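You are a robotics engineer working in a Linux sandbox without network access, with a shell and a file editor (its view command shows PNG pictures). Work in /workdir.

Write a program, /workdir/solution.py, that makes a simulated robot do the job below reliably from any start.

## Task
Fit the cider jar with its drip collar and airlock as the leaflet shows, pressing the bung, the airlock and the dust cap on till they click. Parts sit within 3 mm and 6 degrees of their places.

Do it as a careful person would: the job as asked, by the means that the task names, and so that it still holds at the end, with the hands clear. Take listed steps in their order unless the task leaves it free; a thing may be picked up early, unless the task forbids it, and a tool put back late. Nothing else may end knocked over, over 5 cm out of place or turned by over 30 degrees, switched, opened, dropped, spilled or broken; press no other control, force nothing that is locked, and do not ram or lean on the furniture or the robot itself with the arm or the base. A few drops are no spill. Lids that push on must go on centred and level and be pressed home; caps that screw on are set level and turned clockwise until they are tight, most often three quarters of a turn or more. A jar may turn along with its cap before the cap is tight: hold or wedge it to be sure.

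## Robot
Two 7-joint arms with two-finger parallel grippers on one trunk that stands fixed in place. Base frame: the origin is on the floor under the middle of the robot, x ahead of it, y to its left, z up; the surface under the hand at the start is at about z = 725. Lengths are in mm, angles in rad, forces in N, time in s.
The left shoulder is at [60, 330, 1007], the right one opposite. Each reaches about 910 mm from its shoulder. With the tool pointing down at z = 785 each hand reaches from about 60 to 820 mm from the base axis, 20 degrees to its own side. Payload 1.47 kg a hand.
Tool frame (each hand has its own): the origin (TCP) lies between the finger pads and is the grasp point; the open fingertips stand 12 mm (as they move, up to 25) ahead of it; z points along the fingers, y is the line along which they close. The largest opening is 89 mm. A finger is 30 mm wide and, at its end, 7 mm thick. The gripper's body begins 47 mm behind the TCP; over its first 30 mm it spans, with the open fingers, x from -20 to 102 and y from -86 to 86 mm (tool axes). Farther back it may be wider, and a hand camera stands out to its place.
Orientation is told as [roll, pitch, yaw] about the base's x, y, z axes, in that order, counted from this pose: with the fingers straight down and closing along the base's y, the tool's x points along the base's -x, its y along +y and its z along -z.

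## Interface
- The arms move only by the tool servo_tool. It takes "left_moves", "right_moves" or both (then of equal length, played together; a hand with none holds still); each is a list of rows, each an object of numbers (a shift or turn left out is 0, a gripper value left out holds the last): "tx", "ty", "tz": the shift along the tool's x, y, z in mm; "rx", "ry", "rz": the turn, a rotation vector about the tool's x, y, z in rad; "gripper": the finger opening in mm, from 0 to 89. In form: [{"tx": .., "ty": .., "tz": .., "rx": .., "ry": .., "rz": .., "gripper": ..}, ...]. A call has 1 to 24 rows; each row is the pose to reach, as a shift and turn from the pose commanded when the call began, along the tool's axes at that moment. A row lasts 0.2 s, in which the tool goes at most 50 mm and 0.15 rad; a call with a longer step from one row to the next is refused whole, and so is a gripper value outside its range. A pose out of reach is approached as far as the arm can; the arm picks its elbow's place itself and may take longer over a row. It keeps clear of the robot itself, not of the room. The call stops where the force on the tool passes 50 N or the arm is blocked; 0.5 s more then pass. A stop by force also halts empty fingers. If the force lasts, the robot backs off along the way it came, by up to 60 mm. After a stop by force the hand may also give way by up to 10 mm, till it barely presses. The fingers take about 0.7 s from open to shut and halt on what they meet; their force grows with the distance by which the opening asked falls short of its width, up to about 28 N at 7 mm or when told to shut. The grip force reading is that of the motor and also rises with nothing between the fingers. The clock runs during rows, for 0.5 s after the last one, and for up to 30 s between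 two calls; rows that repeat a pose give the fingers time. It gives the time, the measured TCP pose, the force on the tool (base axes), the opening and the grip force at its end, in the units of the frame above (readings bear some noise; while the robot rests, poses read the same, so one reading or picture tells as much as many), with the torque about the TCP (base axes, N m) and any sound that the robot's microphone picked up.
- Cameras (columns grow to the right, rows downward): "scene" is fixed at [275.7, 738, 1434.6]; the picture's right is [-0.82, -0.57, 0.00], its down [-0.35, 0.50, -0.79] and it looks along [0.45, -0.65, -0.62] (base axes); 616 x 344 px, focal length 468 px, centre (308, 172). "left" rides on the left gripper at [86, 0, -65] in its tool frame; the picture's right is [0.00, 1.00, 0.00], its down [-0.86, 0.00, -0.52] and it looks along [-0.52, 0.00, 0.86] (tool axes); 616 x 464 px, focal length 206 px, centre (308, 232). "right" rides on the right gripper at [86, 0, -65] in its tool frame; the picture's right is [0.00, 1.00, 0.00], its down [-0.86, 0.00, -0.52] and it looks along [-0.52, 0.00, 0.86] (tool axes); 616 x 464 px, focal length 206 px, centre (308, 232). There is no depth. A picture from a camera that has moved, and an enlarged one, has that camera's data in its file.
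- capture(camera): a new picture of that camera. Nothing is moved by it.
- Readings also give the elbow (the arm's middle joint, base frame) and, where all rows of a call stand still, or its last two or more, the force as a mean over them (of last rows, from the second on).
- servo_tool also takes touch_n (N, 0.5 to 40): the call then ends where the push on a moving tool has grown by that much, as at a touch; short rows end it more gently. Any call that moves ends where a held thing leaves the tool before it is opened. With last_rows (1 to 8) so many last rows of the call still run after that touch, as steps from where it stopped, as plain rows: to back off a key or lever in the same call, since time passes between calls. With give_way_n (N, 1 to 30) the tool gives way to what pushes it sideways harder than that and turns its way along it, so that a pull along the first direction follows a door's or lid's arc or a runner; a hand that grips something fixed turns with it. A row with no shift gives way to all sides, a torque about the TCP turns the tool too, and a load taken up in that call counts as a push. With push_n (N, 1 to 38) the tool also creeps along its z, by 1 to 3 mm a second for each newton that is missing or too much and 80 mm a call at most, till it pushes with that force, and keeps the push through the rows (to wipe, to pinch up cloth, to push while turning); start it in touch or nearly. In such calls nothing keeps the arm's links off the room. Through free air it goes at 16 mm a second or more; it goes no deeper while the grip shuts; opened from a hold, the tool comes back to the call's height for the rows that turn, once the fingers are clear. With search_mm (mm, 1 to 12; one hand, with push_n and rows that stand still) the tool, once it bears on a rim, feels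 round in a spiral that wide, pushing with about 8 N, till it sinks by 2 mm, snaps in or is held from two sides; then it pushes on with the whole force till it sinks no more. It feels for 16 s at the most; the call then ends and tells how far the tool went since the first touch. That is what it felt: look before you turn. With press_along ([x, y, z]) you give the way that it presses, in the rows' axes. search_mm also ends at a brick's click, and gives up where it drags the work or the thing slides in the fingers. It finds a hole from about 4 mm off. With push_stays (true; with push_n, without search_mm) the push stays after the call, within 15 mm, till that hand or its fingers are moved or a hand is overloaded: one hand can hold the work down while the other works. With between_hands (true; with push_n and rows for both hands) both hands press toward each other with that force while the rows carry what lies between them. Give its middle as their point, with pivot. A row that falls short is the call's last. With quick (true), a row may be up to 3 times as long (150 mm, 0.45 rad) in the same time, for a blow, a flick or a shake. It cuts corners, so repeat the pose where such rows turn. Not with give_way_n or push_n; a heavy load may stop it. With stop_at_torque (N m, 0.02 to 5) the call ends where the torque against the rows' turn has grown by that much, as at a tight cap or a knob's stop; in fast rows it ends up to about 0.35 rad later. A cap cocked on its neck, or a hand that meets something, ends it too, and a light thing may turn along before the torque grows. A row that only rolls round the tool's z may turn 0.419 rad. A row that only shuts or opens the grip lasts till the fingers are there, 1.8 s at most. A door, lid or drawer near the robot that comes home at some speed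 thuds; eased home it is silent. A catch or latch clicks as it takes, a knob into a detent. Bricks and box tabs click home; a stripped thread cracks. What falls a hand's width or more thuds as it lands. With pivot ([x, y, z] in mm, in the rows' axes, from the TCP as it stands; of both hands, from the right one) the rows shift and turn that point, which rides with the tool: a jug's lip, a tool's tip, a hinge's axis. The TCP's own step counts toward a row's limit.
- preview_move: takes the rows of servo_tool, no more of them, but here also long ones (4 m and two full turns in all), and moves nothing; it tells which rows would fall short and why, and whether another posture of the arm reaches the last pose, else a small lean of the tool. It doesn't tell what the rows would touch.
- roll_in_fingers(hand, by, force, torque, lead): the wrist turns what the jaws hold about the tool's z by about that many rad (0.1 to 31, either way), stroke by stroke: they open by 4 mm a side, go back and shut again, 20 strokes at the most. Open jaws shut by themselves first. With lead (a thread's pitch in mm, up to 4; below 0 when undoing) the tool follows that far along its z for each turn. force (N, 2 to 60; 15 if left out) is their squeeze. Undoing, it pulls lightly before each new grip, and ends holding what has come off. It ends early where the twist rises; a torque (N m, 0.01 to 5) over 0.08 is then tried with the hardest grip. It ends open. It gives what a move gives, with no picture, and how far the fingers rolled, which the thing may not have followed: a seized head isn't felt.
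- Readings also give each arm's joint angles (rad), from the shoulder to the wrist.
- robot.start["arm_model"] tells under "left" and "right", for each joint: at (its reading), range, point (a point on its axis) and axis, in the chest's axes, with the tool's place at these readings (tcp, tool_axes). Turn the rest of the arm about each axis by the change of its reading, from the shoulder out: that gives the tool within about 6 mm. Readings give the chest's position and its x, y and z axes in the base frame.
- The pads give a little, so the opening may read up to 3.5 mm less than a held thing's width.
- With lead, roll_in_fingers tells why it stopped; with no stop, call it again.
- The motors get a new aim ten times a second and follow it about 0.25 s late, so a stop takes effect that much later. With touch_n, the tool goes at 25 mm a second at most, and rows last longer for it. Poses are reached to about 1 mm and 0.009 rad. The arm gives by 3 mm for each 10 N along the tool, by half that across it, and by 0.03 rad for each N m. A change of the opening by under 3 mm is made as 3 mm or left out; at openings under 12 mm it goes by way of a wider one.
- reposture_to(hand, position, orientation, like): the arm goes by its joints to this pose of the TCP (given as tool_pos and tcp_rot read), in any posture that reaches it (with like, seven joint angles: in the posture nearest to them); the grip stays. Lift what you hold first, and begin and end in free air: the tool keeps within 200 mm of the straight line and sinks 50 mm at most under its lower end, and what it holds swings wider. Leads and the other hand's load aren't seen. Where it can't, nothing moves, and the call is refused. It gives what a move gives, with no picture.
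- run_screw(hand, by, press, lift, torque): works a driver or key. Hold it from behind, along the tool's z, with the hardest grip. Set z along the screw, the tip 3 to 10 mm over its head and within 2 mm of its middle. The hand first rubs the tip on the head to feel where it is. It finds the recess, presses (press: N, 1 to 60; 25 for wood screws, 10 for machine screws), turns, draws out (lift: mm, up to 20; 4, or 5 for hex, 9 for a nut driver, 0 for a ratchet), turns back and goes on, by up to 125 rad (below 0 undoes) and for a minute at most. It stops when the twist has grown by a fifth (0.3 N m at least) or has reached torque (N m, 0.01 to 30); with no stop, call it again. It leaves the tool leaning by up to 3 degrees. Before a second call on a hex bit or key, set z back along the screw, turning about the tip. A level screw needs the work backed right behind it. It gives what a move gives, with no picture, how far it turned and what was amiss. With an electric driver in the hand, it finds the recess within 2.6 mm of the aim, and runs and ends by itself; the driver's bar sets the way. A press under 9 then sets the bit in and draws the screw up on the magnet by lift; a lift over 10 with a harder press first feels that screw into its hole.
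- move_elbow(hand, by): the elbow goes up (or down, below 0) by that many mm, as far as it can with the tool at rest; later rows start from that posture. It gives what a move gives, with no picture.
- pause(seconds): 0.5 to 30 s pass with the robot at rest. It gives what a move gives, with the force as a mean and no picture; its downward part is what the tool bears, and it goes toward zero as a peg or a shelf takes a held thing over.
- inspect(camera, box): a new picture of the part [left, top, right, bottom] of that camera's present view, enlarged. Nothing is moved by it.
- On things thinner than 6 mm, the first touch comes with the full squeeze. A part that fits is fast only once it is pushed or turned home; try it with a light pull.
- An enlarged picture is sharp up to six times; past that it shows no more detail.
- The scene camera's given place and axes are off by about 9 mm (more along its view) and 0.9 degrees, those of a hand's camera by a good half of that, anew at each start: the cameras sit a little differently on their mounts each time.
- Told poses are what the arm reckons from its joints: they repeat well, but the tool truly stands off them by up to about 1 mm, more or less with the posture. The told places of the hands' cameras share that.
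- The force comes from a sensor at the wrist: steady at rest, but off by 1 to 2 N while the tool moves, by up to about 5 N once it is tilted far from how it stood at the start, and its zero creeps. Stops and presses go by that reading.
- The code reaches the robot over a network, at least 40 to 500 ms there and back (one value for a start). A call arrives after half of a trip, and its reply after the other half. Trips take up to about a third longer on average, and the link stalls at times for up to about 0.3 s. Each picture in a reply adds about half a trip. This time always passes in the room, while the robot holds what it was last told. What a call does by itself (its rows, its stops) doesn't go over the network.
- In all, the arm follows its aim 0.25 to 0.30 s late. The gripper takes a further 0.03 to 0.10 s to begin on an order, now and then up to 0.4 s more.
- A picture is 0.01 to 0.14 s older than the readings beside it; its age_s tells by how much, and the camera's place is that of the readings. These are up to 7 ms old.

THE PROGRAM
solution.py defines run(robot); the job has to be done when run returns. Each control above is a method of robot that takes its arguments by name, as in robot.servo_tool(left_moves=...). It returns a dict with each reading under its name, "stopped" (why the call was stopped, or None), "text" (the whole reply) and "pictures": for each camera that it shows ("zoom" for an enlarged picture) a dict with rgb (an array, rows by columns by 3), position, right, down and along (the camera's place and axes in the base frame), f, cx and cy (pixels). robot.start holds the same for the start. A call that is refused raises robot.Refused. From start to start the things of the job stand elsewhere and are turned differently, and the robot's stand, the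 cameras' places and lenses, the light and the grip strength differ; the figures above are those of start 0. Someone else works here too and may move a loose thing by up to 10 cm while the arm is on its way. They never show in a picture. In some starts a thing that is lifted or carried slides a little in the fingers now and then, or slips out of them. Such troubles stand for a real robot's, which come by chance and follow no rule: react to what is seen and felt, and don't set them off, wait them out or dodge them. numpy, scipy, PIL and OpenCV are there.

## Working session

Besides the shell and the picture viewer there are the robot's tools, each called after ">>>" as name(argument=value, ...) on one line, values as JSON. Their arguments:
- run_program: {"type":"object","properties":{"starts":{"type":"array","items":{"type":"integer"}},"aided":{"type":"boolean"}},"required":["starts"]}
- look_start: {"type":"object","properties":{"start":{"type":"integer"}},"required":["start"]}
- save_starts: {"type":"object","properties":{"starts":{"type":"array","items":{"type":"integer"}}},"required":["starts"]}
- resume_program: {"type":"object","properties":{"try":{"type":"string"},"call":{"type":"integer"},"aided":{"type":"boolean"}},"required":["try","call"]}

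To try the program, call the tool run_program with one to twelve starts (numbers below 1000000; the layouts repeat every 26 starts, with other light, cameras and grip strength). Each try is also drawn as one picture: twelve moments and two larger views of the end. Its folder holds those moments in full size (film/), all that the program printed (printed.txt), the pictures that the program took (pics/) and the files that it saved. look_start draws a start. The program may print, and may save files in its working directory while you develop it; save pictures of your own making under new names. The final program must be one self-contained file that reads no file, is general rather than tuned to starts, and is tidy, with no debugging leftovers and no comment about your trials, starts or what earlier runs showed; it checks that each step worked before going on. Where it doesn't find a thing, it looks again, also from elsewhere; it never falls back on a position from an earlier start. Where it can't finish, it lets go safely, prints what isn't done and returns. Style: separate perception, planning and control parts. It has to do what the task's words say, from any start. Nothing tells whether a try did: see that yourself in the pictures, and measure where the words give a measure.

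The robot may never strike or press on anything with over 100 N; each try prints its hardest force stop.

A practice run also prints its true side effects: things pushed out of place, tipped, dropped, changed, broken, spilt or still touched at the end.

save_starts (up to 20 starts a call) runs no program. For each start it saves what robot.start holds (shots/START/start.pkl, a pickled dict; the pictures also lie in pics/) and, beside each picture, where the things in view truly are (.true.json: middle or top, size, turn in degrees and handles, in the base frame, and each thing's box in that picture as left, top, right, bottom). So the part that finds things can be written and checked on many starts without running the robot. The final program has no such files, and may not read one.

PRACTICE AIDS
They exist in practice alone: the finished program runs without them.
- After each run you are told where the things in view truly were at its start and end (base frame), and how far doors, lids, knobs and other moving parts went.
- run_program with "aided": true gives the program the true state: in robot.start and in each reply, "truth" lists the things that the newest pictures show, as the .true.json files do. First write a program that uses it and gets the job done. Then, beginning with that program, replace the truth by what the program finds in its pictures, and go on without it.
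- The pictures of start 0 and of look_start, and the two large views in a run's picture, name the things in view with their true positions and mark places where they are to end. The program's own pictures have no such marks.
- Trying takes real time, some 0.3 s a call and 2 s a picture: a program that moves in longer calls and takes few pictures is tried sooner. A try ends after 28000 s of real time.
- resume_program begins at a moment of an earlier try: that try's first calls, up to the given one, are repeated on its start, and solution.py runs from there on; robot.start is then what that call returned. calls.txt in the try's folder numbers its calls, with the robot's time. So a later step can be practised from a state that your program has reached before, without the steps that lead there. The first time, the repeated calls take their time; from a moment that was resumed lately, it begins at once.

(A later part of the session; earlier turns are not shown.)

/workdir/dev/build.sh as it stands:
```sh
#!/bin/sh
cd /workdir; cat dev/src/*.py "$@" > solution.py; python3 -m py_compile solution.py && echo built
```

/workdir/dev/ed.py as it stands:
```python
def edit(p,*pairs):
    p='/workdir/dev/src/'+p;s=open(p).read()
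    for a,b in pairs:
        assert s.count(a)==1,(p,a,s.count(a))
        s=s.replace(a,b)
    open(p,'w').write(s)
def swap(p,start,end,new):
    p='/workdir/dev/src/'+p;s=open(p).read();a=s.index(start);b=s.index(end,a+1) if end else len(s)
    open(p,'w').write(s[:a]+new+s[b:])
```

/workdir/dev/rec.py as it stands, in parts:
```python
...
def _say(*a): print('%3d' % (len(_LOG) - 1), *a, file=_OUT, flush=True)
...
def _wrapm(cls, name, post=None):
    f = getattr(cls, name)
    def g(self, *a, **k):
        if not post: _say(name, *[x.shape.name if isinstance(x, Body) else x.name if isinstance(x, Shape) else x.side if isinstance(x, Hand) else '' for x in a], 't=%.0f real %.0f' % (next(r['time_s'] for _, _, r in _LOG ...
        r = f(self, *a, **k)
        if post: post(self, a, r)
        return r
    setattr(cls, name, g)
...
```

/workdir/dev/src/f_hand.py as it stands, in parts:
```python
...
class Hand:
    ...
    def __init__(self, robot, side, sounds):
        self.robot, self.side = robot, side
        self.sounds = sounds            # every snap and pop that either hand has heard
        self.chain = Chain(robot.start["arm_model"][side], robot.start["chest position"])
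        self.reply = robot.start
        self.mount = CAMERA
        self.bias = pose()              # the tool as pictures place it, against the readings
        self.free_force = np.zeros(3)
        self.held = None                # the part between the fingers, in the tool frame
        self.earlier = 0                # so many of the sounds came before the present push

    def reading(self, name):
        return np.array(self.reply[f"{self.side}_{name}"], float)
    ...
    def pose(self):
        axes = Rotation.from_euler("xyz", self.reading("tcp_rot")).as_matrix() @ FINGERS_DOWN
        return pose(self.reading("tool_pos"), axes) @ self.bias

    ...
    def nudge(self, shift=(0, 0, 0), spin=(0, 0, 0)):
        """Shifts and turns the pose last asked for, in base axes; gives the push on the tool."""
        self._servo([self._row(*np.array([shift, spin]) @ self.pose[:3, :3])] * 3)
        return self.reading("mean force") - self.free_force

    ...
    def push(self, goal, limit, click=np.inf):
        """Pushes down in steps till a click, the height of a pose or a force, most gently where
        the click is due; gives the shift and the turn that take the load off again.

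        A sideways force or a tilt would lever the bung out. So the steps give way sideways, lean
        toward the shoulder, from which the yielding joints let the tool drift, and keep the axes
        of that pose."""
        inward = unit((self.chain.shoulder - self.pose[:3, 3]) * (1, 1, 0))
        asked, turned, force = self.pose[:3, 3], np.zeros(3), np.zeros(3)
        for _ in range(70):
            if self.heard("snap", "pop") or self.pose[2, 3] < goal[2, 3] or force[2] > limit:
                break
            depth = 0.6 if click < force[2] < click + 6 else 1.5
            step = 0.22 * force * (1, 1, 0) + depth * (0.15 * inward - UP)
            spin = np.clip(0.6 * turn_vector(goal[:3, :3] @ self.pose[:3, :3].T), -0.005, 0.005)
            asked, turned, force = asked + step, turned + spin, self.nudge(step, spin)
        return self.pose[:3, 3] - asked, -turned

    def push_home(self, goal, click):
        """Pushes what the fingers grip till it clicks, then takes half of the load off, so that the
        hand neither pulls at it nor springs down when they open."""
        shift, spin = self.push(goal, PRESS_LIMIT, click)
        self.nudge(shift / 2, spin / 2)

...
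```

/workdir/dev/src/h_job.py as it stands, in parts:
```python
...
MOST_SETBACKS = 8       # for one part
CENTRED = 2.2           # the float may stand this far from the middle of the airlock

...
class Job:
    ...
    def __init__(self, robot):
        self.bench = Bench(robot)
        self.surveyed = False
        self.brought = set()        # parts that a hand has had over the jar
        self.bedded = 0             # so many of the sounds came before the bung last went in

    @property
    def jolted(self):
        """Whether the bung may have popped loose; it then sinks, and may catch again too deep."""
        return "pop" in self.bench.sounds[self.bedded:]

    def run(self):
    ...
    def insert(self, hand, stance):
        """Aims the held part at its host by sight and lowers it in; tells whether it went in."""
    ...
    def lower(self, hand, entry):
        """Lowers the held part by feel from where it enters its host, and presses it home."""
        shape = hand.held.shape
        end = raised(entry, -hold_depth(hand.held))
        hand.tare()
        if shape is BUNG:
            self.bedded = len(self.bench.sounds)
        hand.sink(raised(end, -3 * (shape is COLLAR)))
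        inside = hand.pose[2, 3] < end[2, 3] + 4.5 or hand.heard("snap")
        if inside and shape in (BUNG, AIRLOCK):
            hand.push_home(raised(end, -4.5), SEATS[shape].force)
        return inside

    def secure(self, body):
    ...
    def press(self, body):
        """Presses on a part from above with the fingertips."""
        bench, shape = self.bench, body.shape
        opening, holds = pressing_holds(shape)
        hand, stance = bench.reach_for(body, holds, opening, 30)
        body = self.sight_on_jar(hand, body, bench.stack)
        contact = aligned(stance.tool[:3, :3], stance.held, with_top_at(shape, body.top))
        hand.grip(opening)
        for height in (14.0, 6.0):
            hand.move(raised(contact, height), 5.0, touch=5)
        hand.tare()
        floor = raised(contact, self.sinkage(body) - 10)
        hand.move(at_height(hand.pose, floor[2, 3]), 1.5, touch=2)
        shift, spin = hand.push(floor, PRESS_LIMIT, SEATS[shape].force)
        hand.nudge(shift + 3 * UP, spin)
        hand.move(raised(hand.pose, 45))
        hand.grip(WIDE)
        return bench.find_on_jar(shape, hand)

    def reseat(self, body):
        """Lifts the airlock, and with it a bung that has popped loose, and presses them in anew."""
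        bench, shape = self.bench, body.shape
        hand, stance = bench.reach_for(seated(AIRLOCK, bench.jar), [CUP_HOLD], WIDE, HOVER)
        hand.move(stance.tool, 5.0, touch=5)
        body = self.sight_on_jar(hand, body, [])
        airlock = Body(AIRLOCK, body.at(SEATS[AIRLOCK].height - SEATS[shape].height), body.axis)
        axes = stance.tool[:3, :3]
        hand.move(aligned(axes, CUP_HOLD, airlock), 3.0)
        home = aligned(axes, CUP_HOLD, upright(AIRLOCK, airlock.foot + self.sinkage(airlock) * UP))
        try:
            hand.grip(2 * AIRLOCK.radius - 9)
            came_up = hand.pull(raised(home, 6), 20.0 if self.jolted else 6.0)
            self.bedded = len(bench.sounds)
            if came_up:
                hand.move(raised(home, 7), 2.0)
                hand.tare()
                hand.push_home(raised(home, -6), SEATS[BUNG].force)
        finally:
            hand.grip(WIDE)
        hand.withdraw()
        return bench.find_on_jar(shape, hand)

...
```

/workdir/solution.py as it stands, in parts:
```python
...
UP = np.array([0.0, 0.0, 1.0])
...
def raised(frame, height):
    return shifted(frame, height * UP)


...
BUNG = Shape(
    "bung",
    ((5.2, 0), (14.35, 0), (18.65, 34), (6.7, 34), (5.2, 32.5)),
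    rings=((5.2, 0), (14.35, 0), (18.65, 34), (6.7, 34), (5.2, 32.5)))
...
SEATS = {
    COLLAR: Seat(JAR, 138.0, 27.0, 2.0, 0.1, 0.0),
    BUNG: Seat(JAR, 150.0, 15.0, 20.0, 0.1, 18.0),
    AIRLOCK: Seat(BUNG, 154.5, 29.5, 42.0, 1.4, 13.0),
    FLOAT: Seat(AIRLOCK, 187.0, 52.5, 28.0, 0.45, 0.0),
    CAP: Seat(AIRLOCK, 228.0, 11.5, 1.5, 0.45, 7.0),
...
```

```bash
cd /workdir; python3 - <<'E'
import sys; sys.path.insert(0,'/workdir/dev')
from ed import *
edit('f_hand.py',
('''        self.earlier = 0                # so many of the sounds came before the present push
''','''        self.earlier = 0                # so many of the sounds came before the present push
        self.give = 0.0                 # how far the tool sank under load in the last push
'''),
('''        asked, turned, force = self.pose[:3, 3], np.zeros(3), np.zeros(3)
        for _ in range(70):''','''        asked, turned, force, loaded = self.pose[:3, 3], np.zeros(3), np.zeros(3), []
        for _ in range(70):'''),
('''            asked, turned, force = asked + step, turned + spin, self.nudge(step, spin)
''','''            asked, turned, force = asked + step, turned + spin, self.nudge(step, spin)
            if loaded or force[2] > 5:
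                loaded.append(self.pose[2, 3])
        self.give = loaded[0] - loaded[-1] if loaded else 0.0
'''))
edit('h_job.py',
('''CENTRED = 2.2 ''','''CLICK_TRAVEL = 2.8      # a part that sinks further than this under a press takes the bung along
CENTRED = 2.2 '''),
('''        self.bedded = 0             # so many of the sounds came before the bung last went in
''','''        self.bedded = 0             # so many of the sounds came before the bung last went in
        self.give = 0.0             # the most that a press has sunk a part on it since then
'''),
('''        """Whether the bung may have popped loose; it then sinks, and may catch again too deep."""
        return "pop" in self.bench.sounds[self.bedded:]
''','''        """Whether the bung may have come loose; it then sinks, and may catch again too deep."""
        return "pop" in self.bench.sounds[self.bedded:] or self.give > CLICK_TRAVEL

    def note_bedding(self):
        self.bedded, self.give = len(self.bench.sounds), 0.0

    def note_press(self, hand, shape):
        if shape is not BUNG:
            self.give = max(self.give, hand.give)
'''),
('''        if shape is BUNG:
            self.bedded = len(self.bench.sounds)
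''','''        if shape is BUNG:
            self.note_bedding()
'''),
('''            hand.push_home(raised(end, -4.5), SEATS[shape].force)
''','''            hand.push_home(raised(end, -4.5), SEATS[shape].force)
            self.note_press(hand, shape)
'''),
('''        hand.nudge(shift + 3 * UP, spin)
''','''        self.note_press(hand, shape)
        hand.nudge(shift + 3 * UP, spin)
'''),
('''            self.bedded = len(bench.sounds)
''','''            self.note_bedding()
'''))
E
awk 'length>100' dev/src/*.py
cat > /tmp/n.py <<'E'
_wrapm(Job, 'note_press', lambda s, a, r: _say('GIVE', a[0].side, a[1].name, round(a[0].give, 2)))
E
cp /tmp/n.py dev/give.py; dev/build.sh dev/rec.py dev/give.py; grep -n "def secure" -A12 solution.py | head -5
```

```text
built
2120:    def secure(self, body):
2121-        """Makes a part that lies in its seat click; gives it as seen afterwards."""
2122-        bench, shape = self.bench, body.shape
2123-        steps = [self.press, self.fetch if shape is BUNG else self.reseat]
2124-        for step in steps[::-1] if self.jolted else steps:
```

>>> run_program(starts=[1105,1131,1157,1183], aided=true)

```text
start 1105: the program ran to its end; ended at 413 s after 281 calls; force stops 0; side effects: none; picture: runs/074_start1105/film.png
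truly, at the start (base frame, mm): cider jar middle [529.0, 352.0, 807.0], turned 45.0 degrees; drip collar middle [705.0, 281.0, 733.0], turned -113.0 degrees; float middle [761.0, 29.0, 745.0], turned -105.0 degrees; bung middle [620.0, 166.0, 742.0], turned -69.0 degrees; airlock middle [679.0, 130.0, 743.0], turned -90.0 degrees; dust cap middle [524.0, -317.0, 732.0], turned -77.0 degrees
truly, at the end (base frame, mm): cider jar middle [529.0, 352.0, 807.0], turned 45.0 degrees; drip collar middle [530.0, 353.0, 871.0], turned -100.0 degrees; float middle [530.0, 352.0, 932.0], turned -81.0 degrees; bung middle [529.0, 352.0, 892.0], turned -35.0 degrees; airlock middle [529.0, 352.0, 922.0], turned 169.0 degrees; dust cap middle [529.0, 352.0, 960.0], turned -21.0 degrees
bung: it is not where it was
All parts are fitted.

start 1131: the program ran to its end; ended at 434 s after 329 calls; force stops 0; side effects: none; picture: runs/074_start1131/film.png
truly, at the start (base frame, mm): cider jar middle [529.0, 352.0, 807.0], turned 45.0 degrees; drip collar middle [705.0, 281.0, 733.0], turned -113.0 degrees; float middle [761.0, 29.0, 745.0], turned -105.0 degrees; bung middle [620.0, 166.0, 742.0], turned -69.0 degrees; airlock middle [679.0, 130.0, 743.0], turned -90.0 degrees; dust cap middle [524.0, -317.0, 732.0], turned -77.0 degrees; airlock holder middle [690.0, -90.0, 739.0], turned -90.0 degrees
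truly, at the end (base frame, mm): cider jar middle [529.0, 352.0, 807.0], turned 45.0 degrees; drip collar middle [530.0, 352.0, 871.0], turned -101.0 degrees; float middle [529.0, 352.0, 932.0], turned -81.0 degrees; bung middle [529.0, 352.0, 892.0], turned -47.0 degrees; airlock middle [529.0, 352.0, 922.0], turned -45.0 degrees; dust cap middle [529.0, 352.0, 960.0], turned -21.0 degrees
airlock: it is not where it was
All parts are fitted.

start 1157: the program ran to its end; ended at 512 s after 317 calls; force stops 0; side effects: none; picture: runs/074_start1157/film.png
truly, at the start (base frame, mm): cider jar middle [529.0, 352.0, 807.0], turned 45.0 degrees; drip collar middle [705.0, 281.0, 733.0], turned -113.0 degrees; float middle [761.0, 29.0, 745.0], turned -105.0 degrees; bung middle [620.0, 166.0, 742.0], turned -69.0 degrees; airlock middle [679.0, 130.0, 743.0], turned -90.0 degrees; dust cap middle [524.0, -317.0, 732.0], turned -77.0 degrees; airlock holder middle [690.0, -90.0, 739.0], turned -90.0 degrees
truly, at the end (base frame, mm): cider jar middle [529.0, 352.0, 807.0], turned 45.0 degrees; drip collar middle [530.0, 352.0, 871.0], turned -124.0 degrees; float middle [530.0, 353.0, 932.0], turned -82.0 degrees; bung middle [529.0, 352.0, 892.0], turned -70.0 degrees; airlock middle [529.0, 352.0, 922.0], turned 169.0 degrees; dust cap middle [529.0, 352.0, 960.0], turned -21.0 degrees
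drip collar: it is not where it was
All parts are fitted.

start 1183: the program ran to its end; ended at 393 s after 247 calls; force stops 0; side effects: none; picture: runs/074_start1183/film.png
truly, at the start (base frame, mm): cider jar middle [529.0, 353.0, 807.0], turned 45.0 degrees; drip collar middle [705.0, 282.0, 733.0], turned -113.0 degrees; float middle [761.0, 30.0, 745.0], turned -105.0 degrees; bung middle [620.0, 167.0, 742.0], turned -69.0 degrees; airlock middle [679.0, 130.0, 743.0], turned -90.0 degrees; dust cap middle [524.0, -317.0, 732.0], turned -77.0 degrees; airlock holder middle [690.0, -90.0, 739.0], turned -90.0 degrees
truly, at the end (base frame, mm): cider jar middle [529.0, 353.0, 807.0], turned 45.0 degrees; drip collar middle [530.0, 353.0, 871.0], turned -101.0 degrees; float middle [530.0, 353.0, 932.0], turned -81.0 degrees; bung middle [529.0, 353.0, 892.0], turned -47.0 degrees; airlock middle [529.0, 353.0, 922.0], turned 169.0 degrees; dust cap middle [529.0, 353.0, 960.0], turned -21.0 degrees
All parts are fitted.
```

```bash
cd /workdir; for d in runs/074_*; do echo $d; grep "GIVE\|<< snap\|<< pop\|reseat\|!!!" $d/trace.txt | tr -s ' ' | tr '\n' ';'; echo; done
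```

```text
runs/074_start1105
 83 !!! bung: it is not where it was;150 << snap ;151 GIVE left bung 3.3;187 << snap ;188 GIVE left airlock 1.1;274 << snap ;274 GIVE right dust cap 1.2;281 !!! All parts are fitted.;
runs/074_start1131
110 << snap ;111 GIVE left bung 1.7;123 !!! airlock: it is not where it was;186 << snap ;187 GIVE left airlock 1.1;275 << snap ;275 GIVE right dust cap 4.21;276 << pop ;277 << snap ;279 reseat dust cap t=367 real 658;292 << pop ;321 << snap ;329 !!! All parts are fitted.;
runs/074_start1157
 55 !!! drip collar: it is not where it was;153 GIVE left bung 6.0;174 << snap ;174 GIVE left bung 1.3;220 << snap ;221 GIVE left airlock 1.1;310 << snap ;310 GIVE right dust cap 1.4;317 !!! All parts are fitted.;
runs/074_start1183
111 << snap ;112 GIVE left bung 1.4;150 << snap ;151 GIVE left airlock 0.9;240 << snap ;240 GIVE right dust cap 1.3;247 !!! All parts are fitted.;
```

```bash
cd /workdir; dev/build.sh; cp solution.py dev/clean_v4.py; diff dev/clean_v3.py solution.py; wc -l solution.py; awk 'length>100' solution.py; grep -n "open(\|pickle\|truth\|imwrite\|sleep" solution.py; sed -n '/ 275 /,$p' runs/074_start1131/trace.txt | head -0; grep -A12 "^274 " runs/074_start1131/trace.txt | cut -c1-140 | head -14
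```

```text
built
1509a1510
>         self.give = 0.0                 # how far the tool sank under load in the last push
1600c1601
<         asked, turned, force = self.pose[:3, 3], np.zeros(3), np.zeros(3)
---
>         asked, turned, force, loaded = self.pose[:3, 3], np.zeros(3), np.zeros(3), []
1607a1609,1611
>             if loaded or force[2] > 5:
>                 loaded.append(self.pose[2, 3])
>         self.give = loaded[0] - loaded[-1] if loaded else 0.0
1858a1863
> CLICK_TRAVEL = 2.8      # a part that sinks further than this under a press takes the bung along
1873a1879
>         self.give = 0.0             # the most that a press has sunk a part on it since then
1877,1878c1883,1891
<         """Whether the bung may have popped loose; it then sinks, and may catch again too deep."""
<         return "pop" in self.bench.sounds[self.bedded:]
---
>         """Whether the bung may have come loose; it then sinks, and may catch again too deep."""
>         return "pop" in self.bench.sounds[self.bedded:] or self.give > CLICK_TRAVEL
> 
>     def note_bedding(self):
>         self.bedded, self.give = len(self.bench.sounds), 0.0
> 
>     def note_press(self, hand, shape):
>         if shape is not BUNG:
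>             self.give = max(self.give, hand.give)
2099c2112
<             self.bedded = len(self.bench.sounds)
---
>             self.note_bedding()
2103a2117
>             self.note_press(hand, shape)
2139a2154
>         self.note_press(hand, shape)
2158c2173
<             self.bedded = len(bench.sounds)
---
>             self.note_bedding()
2239 solution.py
274       nudge [ 0.06  0.07 -0.6 ] [-0.3 -2.4  1.4] at [515.58 337.54 987.96] F [0.53 0.69 9.93]
275     << snap 
275       nudge [ 0.07  0.08 -0.6 ] [-1.5 -2.4  1.4] at [515.48 337.84 984.65] F [ 0.02 -0.31  8.37]
275 GIVE right dust cap 4.21
276     << pop 
276       nudge [ 0.1   0.41 11.3 ] [ 5.6 23.2 -6.5] at [515.08 337.54 987.05] F [-0.26 -0.35  0.11]
277     << snap 
278       grip right 70.0 -> 70.0 0.1
278 find_on_jar dust cap right t=367 real 657
279     recognise_on_jar dust cap [528.92 352.64 956.78] [-0. -0.  1.] sup 0.78 n 173 ev 57  ERR [-0.08  0.64 -0.22] 0.2s
279 reseat dust cap t=367 real 658
280       grip right 70.0 -> 70.0 0.1
285     fit_freely dust cap [529.1  352.84 956.25] [-0. -0.  1.] sup 0.88 n 156 ev 66  ERR [ 0.1   0.84 -0.75] 0.3s
```

```bash
cd /workdir; cmp solution.py dev/clean_v4.py && echo same; wc -l solution.py; python3 -c "import ast;ast.parse(open('solution.py').read())"; ls
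```

```text
same
2239 solution.py
__pycache__
dev
pics
runs
shots
solution.py
start0
```

>>> run_program(starts=[1112,1113,1114,1115,1116,1117,1118,1119,1120,1121,1122,1123])

```text
start 1112: the program ran to its end; ended at 384 s after 261 calls; force stops 0; side effects: none; picture: runs/075_start1112/film.png
truly, at the start (base frame, mm): cider jar middle [723.0, 385.0, 807.0], turned -161.0 degrees; drip collar middle [477.0, 387.0, 733.0], turned 151.0 degrees; float middle [589.0, -118.0, 745.0], turned 20.0 degrees; bung middle [599.0, 176.0, 742.0], turned -52.0 degrees; airlock middle [449.0, -104.0, 743.0], turned -26.0 degrees; dust cap middle [592.0, -237.0, 732.0], turned 66.0 degrees; airlock holder middle [690.0, -90.0, 739.0], turned -90.0 degrees
truly, at the end (base frame, mm): cider jar middle [723.0, 385.0, 807.0], turned -161.0 degrees; drip collar middle [724.0, 385.0, 871.0], turned 151.0 degrees; float middle [723.0, 386.0, 932.0], turned 75.0 degrees; bung middle [723.0, 385.0, 892.0], turned -29.0 degrees; airlock middle [723.0, 385.0, 922.0], turned -179.0 degrees; dust cap middle [723.0, 385.0, 960.0], turned 123.0 degrees
All parts are fitted.

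start 1113: the program ran to its end; ended at 322 s after 250 calls; force stops 0; side effects: none; picture: runs/075_start1113/film.png
truly, at the start (base frame, mm): cider jar middle [514.0, -17.0, 807.0], turned -158.0 degrees; drip collar middle [682.0, 333.0, 733.0], turned -103.0 degrees; float middle [737.0, -56.0, 745.0], turned 47.0 degrees; bung middle [543.0, 245.0, 742.0], turned 51.0 degrees; airlock middle [470.0, -344.0, 743.0], turned 32.0 degrees; dust cap middle [581.0, -170.0, 732.0], turned 76.0 degrees
truly, at the end (base frame, mm): cider jar middle [514.0, -17.0, 807.0], turned -158.0 degrees; drip collar middle [515.0, -18.0, 871.0], turned -148.0 degrees; float middle [515.0, -18.0, 932.0], turned 59.0 degrees; bung middle [514.0, -17.0, 892.0], turned 18.0 degrees; airlock middle [514.0, -17.0, 922.0], turned -147.0 degrees; dust cap middle [514.0, -17.0, 960.0], turned 98.0 degrees
All parts are fitted.

start 1114: the program ran to its end; ended at 389 s after 281 calls; force stops 0; side effects: none; picture: runs/075_start1114/film.png
truly, at the start (base frame, mm): cider jar middle [522.0, 83.0, 807.0], turned -107.0 degrees; drip collar middle [634.0, 339.0, 733.0], turned -73.0 degrees; float middle [744.0, 15.0, 745.0], turned 145.0 degrees; bung middle [603.0, 248.0, 742.0], turned -81.0 degrees; airlock middle [588.0, -172.0, 743.0], turned 4.0 degrees; dust cap middle [607.0, -55.0, 732.0], turned -107.0 degrees
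truly, at the end (base frame, mm): cider jar middle [522.0, 83.0, 807.0], turned -107.0 degrees; drip collar middle [523.0, 83.0, 871.0], turned -94.0 degrees; float middle [522.0, 83.0, 932.0], turned 165.0 degrees; bung middle [522.0, 83.0, 892.0], turned -81.0 degrees; airlock middle [522.0, 83.0, 922.0], turned 146.0 degrees; dust cap middle [522.0, 83.0, 960.0], turned -51.0 degrees
All parts are fitted.

start 1115: the program ran to its end; ended at 395 s after 248 calls; force stops 0; side effects: none; picture: runs/075_start1115/film.png
truly, at the start (base frame, mm): cider jar middle [579.0, 165.0, 807.0], turned 82.0 degrees; drip collar middle [694.0, 542.0, 733.0], turned 60.0 degrees; float middle [588.0, -137.0, 745.0], turned -123.0 degrees; bung middle [495.0, 362.0, 742.0], turned -14.0 degrees; airlock middle [615.0, 8.0, 743.0], turned 35.0 degrees; dust cap middle [790.0, -92.0, 732.0], turned 0.0 degrees; airlock holder middle [690.0, -40.0, 739.0], turned -90.0 degrees
truly, at the end (base frame, mm): cider jar middle [579.0, 165.0, 807.0], turned 82.0 degrees; drip collar middle [581.0, 165.0, 871.0], turned 15.0 degrees; float middle [580.0, 165.0, 932.0], turned -100.0 degrees; bung middle [579.0, 165.0, 892.0], turned -36.0 degrees; airlock middle [579.0, 165.0, 922.0], turned 157.0 degrees; dust cap middle [579.0, 165.0, 960.0], turned 34.0 degrees
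All parts are fitted.

start 1116: the program ran to its end; ended at 452 s after 255 calls; force stops 0; side effects: none; picture: runs/075_start1116/film.png
truly, at the start (base frame, mm): cider jar middle [540.0, 208.0, 807.0], turned -97.0 degrees; drip collar middle [679.0, 424.0, 733.0], turned 46.0 degrees; float middle [642.0, -173.0, 745.0], turned -21.0 degrees; bung middle [704.0, 148.0, 742.0], turned -129.0 degrees; airlock middle [627.0, 19.0, 743.0], turned -51.0 degrees; dust cap middle [811.0, -4.0, 732.0], turned -71.0 degrees; airlock holder middle [740.0, -90.0, 739.0], turned -90.0 degrees
truly, at the end (base frame, mm): cider jar middle [540.0, 208.0, 807.0], turned -97.0 degrees; drip collar middle [540.0, 208.0, 871.0], turned 16.0 degrees; float middle [541.0, 208.0, 932.0], turned 14.0 degrees; bung middle [540.0, 208.0, 892.0], turned -118.0 degrees; airlock middle [540.0, 208.0, 922.0], turned -128.0 degrees; dust cap middle [540.0, 208.0, 960.0], turned -38.0 degrees
All parts are fitted.

start 1117: the program ran to its end; ended at 371 s after 266 calls; force stops 0; side effects: none; picture: runs/075_start1117/film.png
truly, at the start (base frame, mm): cider jar middle [472.0, 65.0, 807.0], turned -131.0 degrees; drip collar middle [593.0, 356.0, 733.0], turned 72.0 degrees; float middle [795.0, 105.0, 745.0], turned -164.0 degrees; bung middle [625.0, 143.0, 742.0], turned 120.0 degrees; airlock middle [656.0, 68.0, 743.0], turned -118.0 degrees; dust cap middle [452.0, -230.0, 732.0], turned 111.0 degrees
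truly, at the end (base frame, mm): cider jar middle [472.0, 65.0, 807.0], turned -131.0 degrees; drip collar middle [473.0, 65.0, 871.0], turned 27.0 degrees; float middle [473.0, 65.0, 932.0], turned -171.0 degrees; bung middle [472.0, 65.0, 892.0], turned 87.0 degrees; airlock middle [472.0, 65.0, 922.0], turned 146.0 degrees; dust cap middle [472.0, 65.0, 960.0], turned 133.0 degrees
All parts are fitted.

start 1118: the program ran to its end; ended at 386 s after 264 calls; force stops 0; side effects: none; picture: runs/075_start1118/film.png
truly, at the start (base frame, mm): cider jar middle [676.0, 97.0, 807.0], turned -148.0 degrees; drip collar middle [602.0, 303.0, 733.0], turned 111.0 degrees; float middle [674.0, -53.0, 745.0], turned -167.0 degrees; bung middle [473.0, 170.0, 742.0], turned 153.0 degrees; airlock middle [808.0, -71.0, 743.0], turned -52.0 degrees; dust cap middle [521.0, -37.0, 732.0], turned 164.0 degrees
truly, at the end (base frame, mm): cider jar middle [676.0, 97.0, 807.0], turned -148.0 degrees; drip collar middle [676.0, 97.0, 871.0], turned 89.0 degrees; float middle [677.0, 97.0, 932.0], turned -144.0 degrees; bung middle [676.0, 97.0, 892.0], turned 153.0 degrees; airlock middle [676.0, 97.0, 922.0], turned -146.0 degrees; dust cap middle [676.0, 97.0, 960.0], turned 163.0 degrees
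All parts are fitted.

start 1119: the program ran to its end; ended at 509 s after 313 calls; force stops 0; side effects: none; picture: runs/075_start1119/film.png
truly, at the start (base frame, mm): cider jar middle [644.0, 212.0, 807.0], turned 99.0 degrees; drip collar middle [713.0, 380.0, 733.0], turned 141.0 degrees; float middle [543.0, 84.0, 745.0], turned 51.0 degrees; bung middle [620.0, 380.0, 742.0], turned 159.0 degrees; airlock middle [845.0, 178.0, 743.0], turned 3.0 degrees; dust cap middle [645.0, -163.0, 732.0], turned 24.0 degrees
truly, at the end (base frame, mm): cider jar middle [644.0, 212.0, 807.0], turned 99.0 degrees; drip collar middle [645.0, 212.0, 871.0], turned 130.0 degrees; float middle [645.0, 211.0, 932.0], turned 53.0 degrees; bung middle [644.0, 212.0, 892.0], turned 147.0 degrees; airlock middle [644.0, 212.0, 922.0], turned -78.0 degrees; dust cap middle [644.0, 212.0, 960.0], turned 38.0 degrees
dust cap: it left the fingers
All parts are fitted.

start 1120: the program ran to its end; ended at 439 s after 254 calls; force stops 0; side effects: none; picture: runs/075_start1120/film.png
truly, at the start (base frame, mm): cider jar middle [694.0, 134.0, 807.0], turned -89.0 degrees; drip collar middle [828.0, 378.0, 733.0], turned -22.0 degrees; float middle [656.0, 280.0, 745.0], turned 27.0 degrees; bung middle [720.0, 358.0, 742.0], turned 178.0 degrees; airlock middle [500.0, 198.0, 743.0], turned 114.0 degrees; dust cap middle [824.0, 186.0, 732.0], turned 130.0 degrees
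truly, at the end (base frame, mm): cider jar middle [694.0, 134.0, 807.0], turned -89.0 degrees; drip collar middle [694.0, 134.0, 871.0], turned -44.0 degrees; float middle [693.0, 134.0, 932.0], turned 17.0 degrees; bung middle [694.0, 134.0, 892.0], turned 143.0 degrees; airlock middle [694.0, 134.0, 922.0], turned 158.0 degrees; dust cap middle [694.0, 134.0, 960.0], turned 176.0 degrees
All parts are fitted.

start 1121: the program ran to its end; ended at 357 s after 247 calls; force stops 0; side effects: none; picture: runs/075_start1121/film.png
truly, at the start (base frame, mm): cider jar middle [614.0, 153.0, 807.0], turned 143.0 degrees; drip collar middle [778.0, 345.0, 733.0], turned -169.0 degrees; float middle [841.0, 197.0, 745.0], turned 129.0 degrees; bung middle [672.0, 321.0, 742.0], turned 2.0 degrees; airlock middle [782.0, 265.0, 743.0], turned 4.0 degrees; dust cap middle [562.0, -135.0, 732.0], turned -3.0 degrees; airlock holder middle [790.0, 10.0, 739.0], turned -90.0 degrees
truly, at the end (base frame, mm): cider jar middle [614.0, 153.0, 807.0], turned 143.0 degrees; drip collar middle [614.0, 153.0, 871.0], turned 112.0 degrees; float middle [614.0, 153.0, 932.0], turned 142.0 degrees; bung middle [614.0, 153.0, 892.0], turned -22.0 degrees; airlock middle [614.0, 153.0, 922.0], turned 134.0 degrees; dust cap middle [614.0, 153.0, 960.0], turned 16.0 degrees
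All parts are fitted.

start 1122: the program ran to its end; ended at 471 s after 293 calls; force stops 0; side effects: none; picture: runs/075_start1122/film.png
truly, at the start (base frame, mm): cider jar middle [573.0, 118.0, 807.0], turned 101.0 degrees; drip collar middle [656.0, 299.0, 733.0], turned 95.0 degrees; float middle [547.0, -34.0, 745.0], turned -20.0 degrees; bung middle [716.0, 48.0, 742.0], turned -105.0 degrees; airlock middle [833.0, 53.0, 743.0], turned -47.0 degrees; dust cap middle [494.0, -207.0, 732.0], turned 77.0 degrees; airlock holder middle [690.0, -140.0, 739.0], turned -90.0 degrees
truly, at the end (base frame, mm): cider jar middle [573.0, 118.0, 807.0], turned 101.0 degrees; drip collar middle [574.0, 118.0, 871.0], turned 65.0 degrees; float middle [574.0, 118.0, 932.0], turned -19.0 degrees; bung middle [573.0, 118.0, 892.0], turned -118.0 degrees; airlock middle [573.0, 118.0, 922.0], turned 157.0 degrees; dust cap middle [573.0, 118.0, 960.0], turned 112.0 degrees
drip collar: it is not where it was
All parts are fitted.

start 1123: the program ran to its end; ended at 410 s after 258 calls; force stops 0; side effects: none; picture: runs/075_start1123/film.png
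truly, at the start (base frame, mm): cider jar middle [657.0, 174.0, 807.0], turned -87.0 degrees; drip collar middle [729.0, 496.0, 733.0], turned 57.0 degrees; float middle [507.0, 54.0, 745.0], turned 16.0 degrees; bung middle [707.0, 357.0, 742.0], turned -89.0 degrees; airlock middle [798.0, -51.0, 743.0], turned -64.0 degrees; dust cap middle [599.0, 26.0, 732.0], turned -175.0 degrees
truly, at the end (base frame, mm): cider jar middle [657.0, 174.0, 807.0], turned -87.0 degrees; drip collar middle [658.0, 175.0, 871.0], turned 23.0 degrees; float middle [657.0, 174.0, 932.0], turned 37.0 degrees; bung middle [657.0, 174.0, 892.0], turned -145.0 degrees; airlock middle [657.0, 174.0, 922.0], turned -101.0 degrees; dust cap middle [657.0, 174.0, 960.0], turned -164.0 degrees
All parts are fitted.
```

```bash
cd /workdir; cmp solution.py dev/clean_v4.py && echo same; ls runs/075_start1119 runs/075_start1119/film; cat runs/075_start1119/printed.txt; grep -n -i -E "open\(|pickle|np\.load|imread|imwrite|truth|start [0-9]|trial|debug|TODO" solution.py | head -20
```

```text
same
runs/075_start1119:
calls.txt
film
film.png
pics
printed.txt
solution.py

runs/075_start1119/film:
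00_0s.png
01_21s.png
02_46s.png
03_77s.png
04_99s.png
05_129s.png
06_164s.png
07_206s.png
08_257s.png
09_338s.png
10_424s.png
11_509s.png
dust cap: it left the fingers
All parts are fitted.
```

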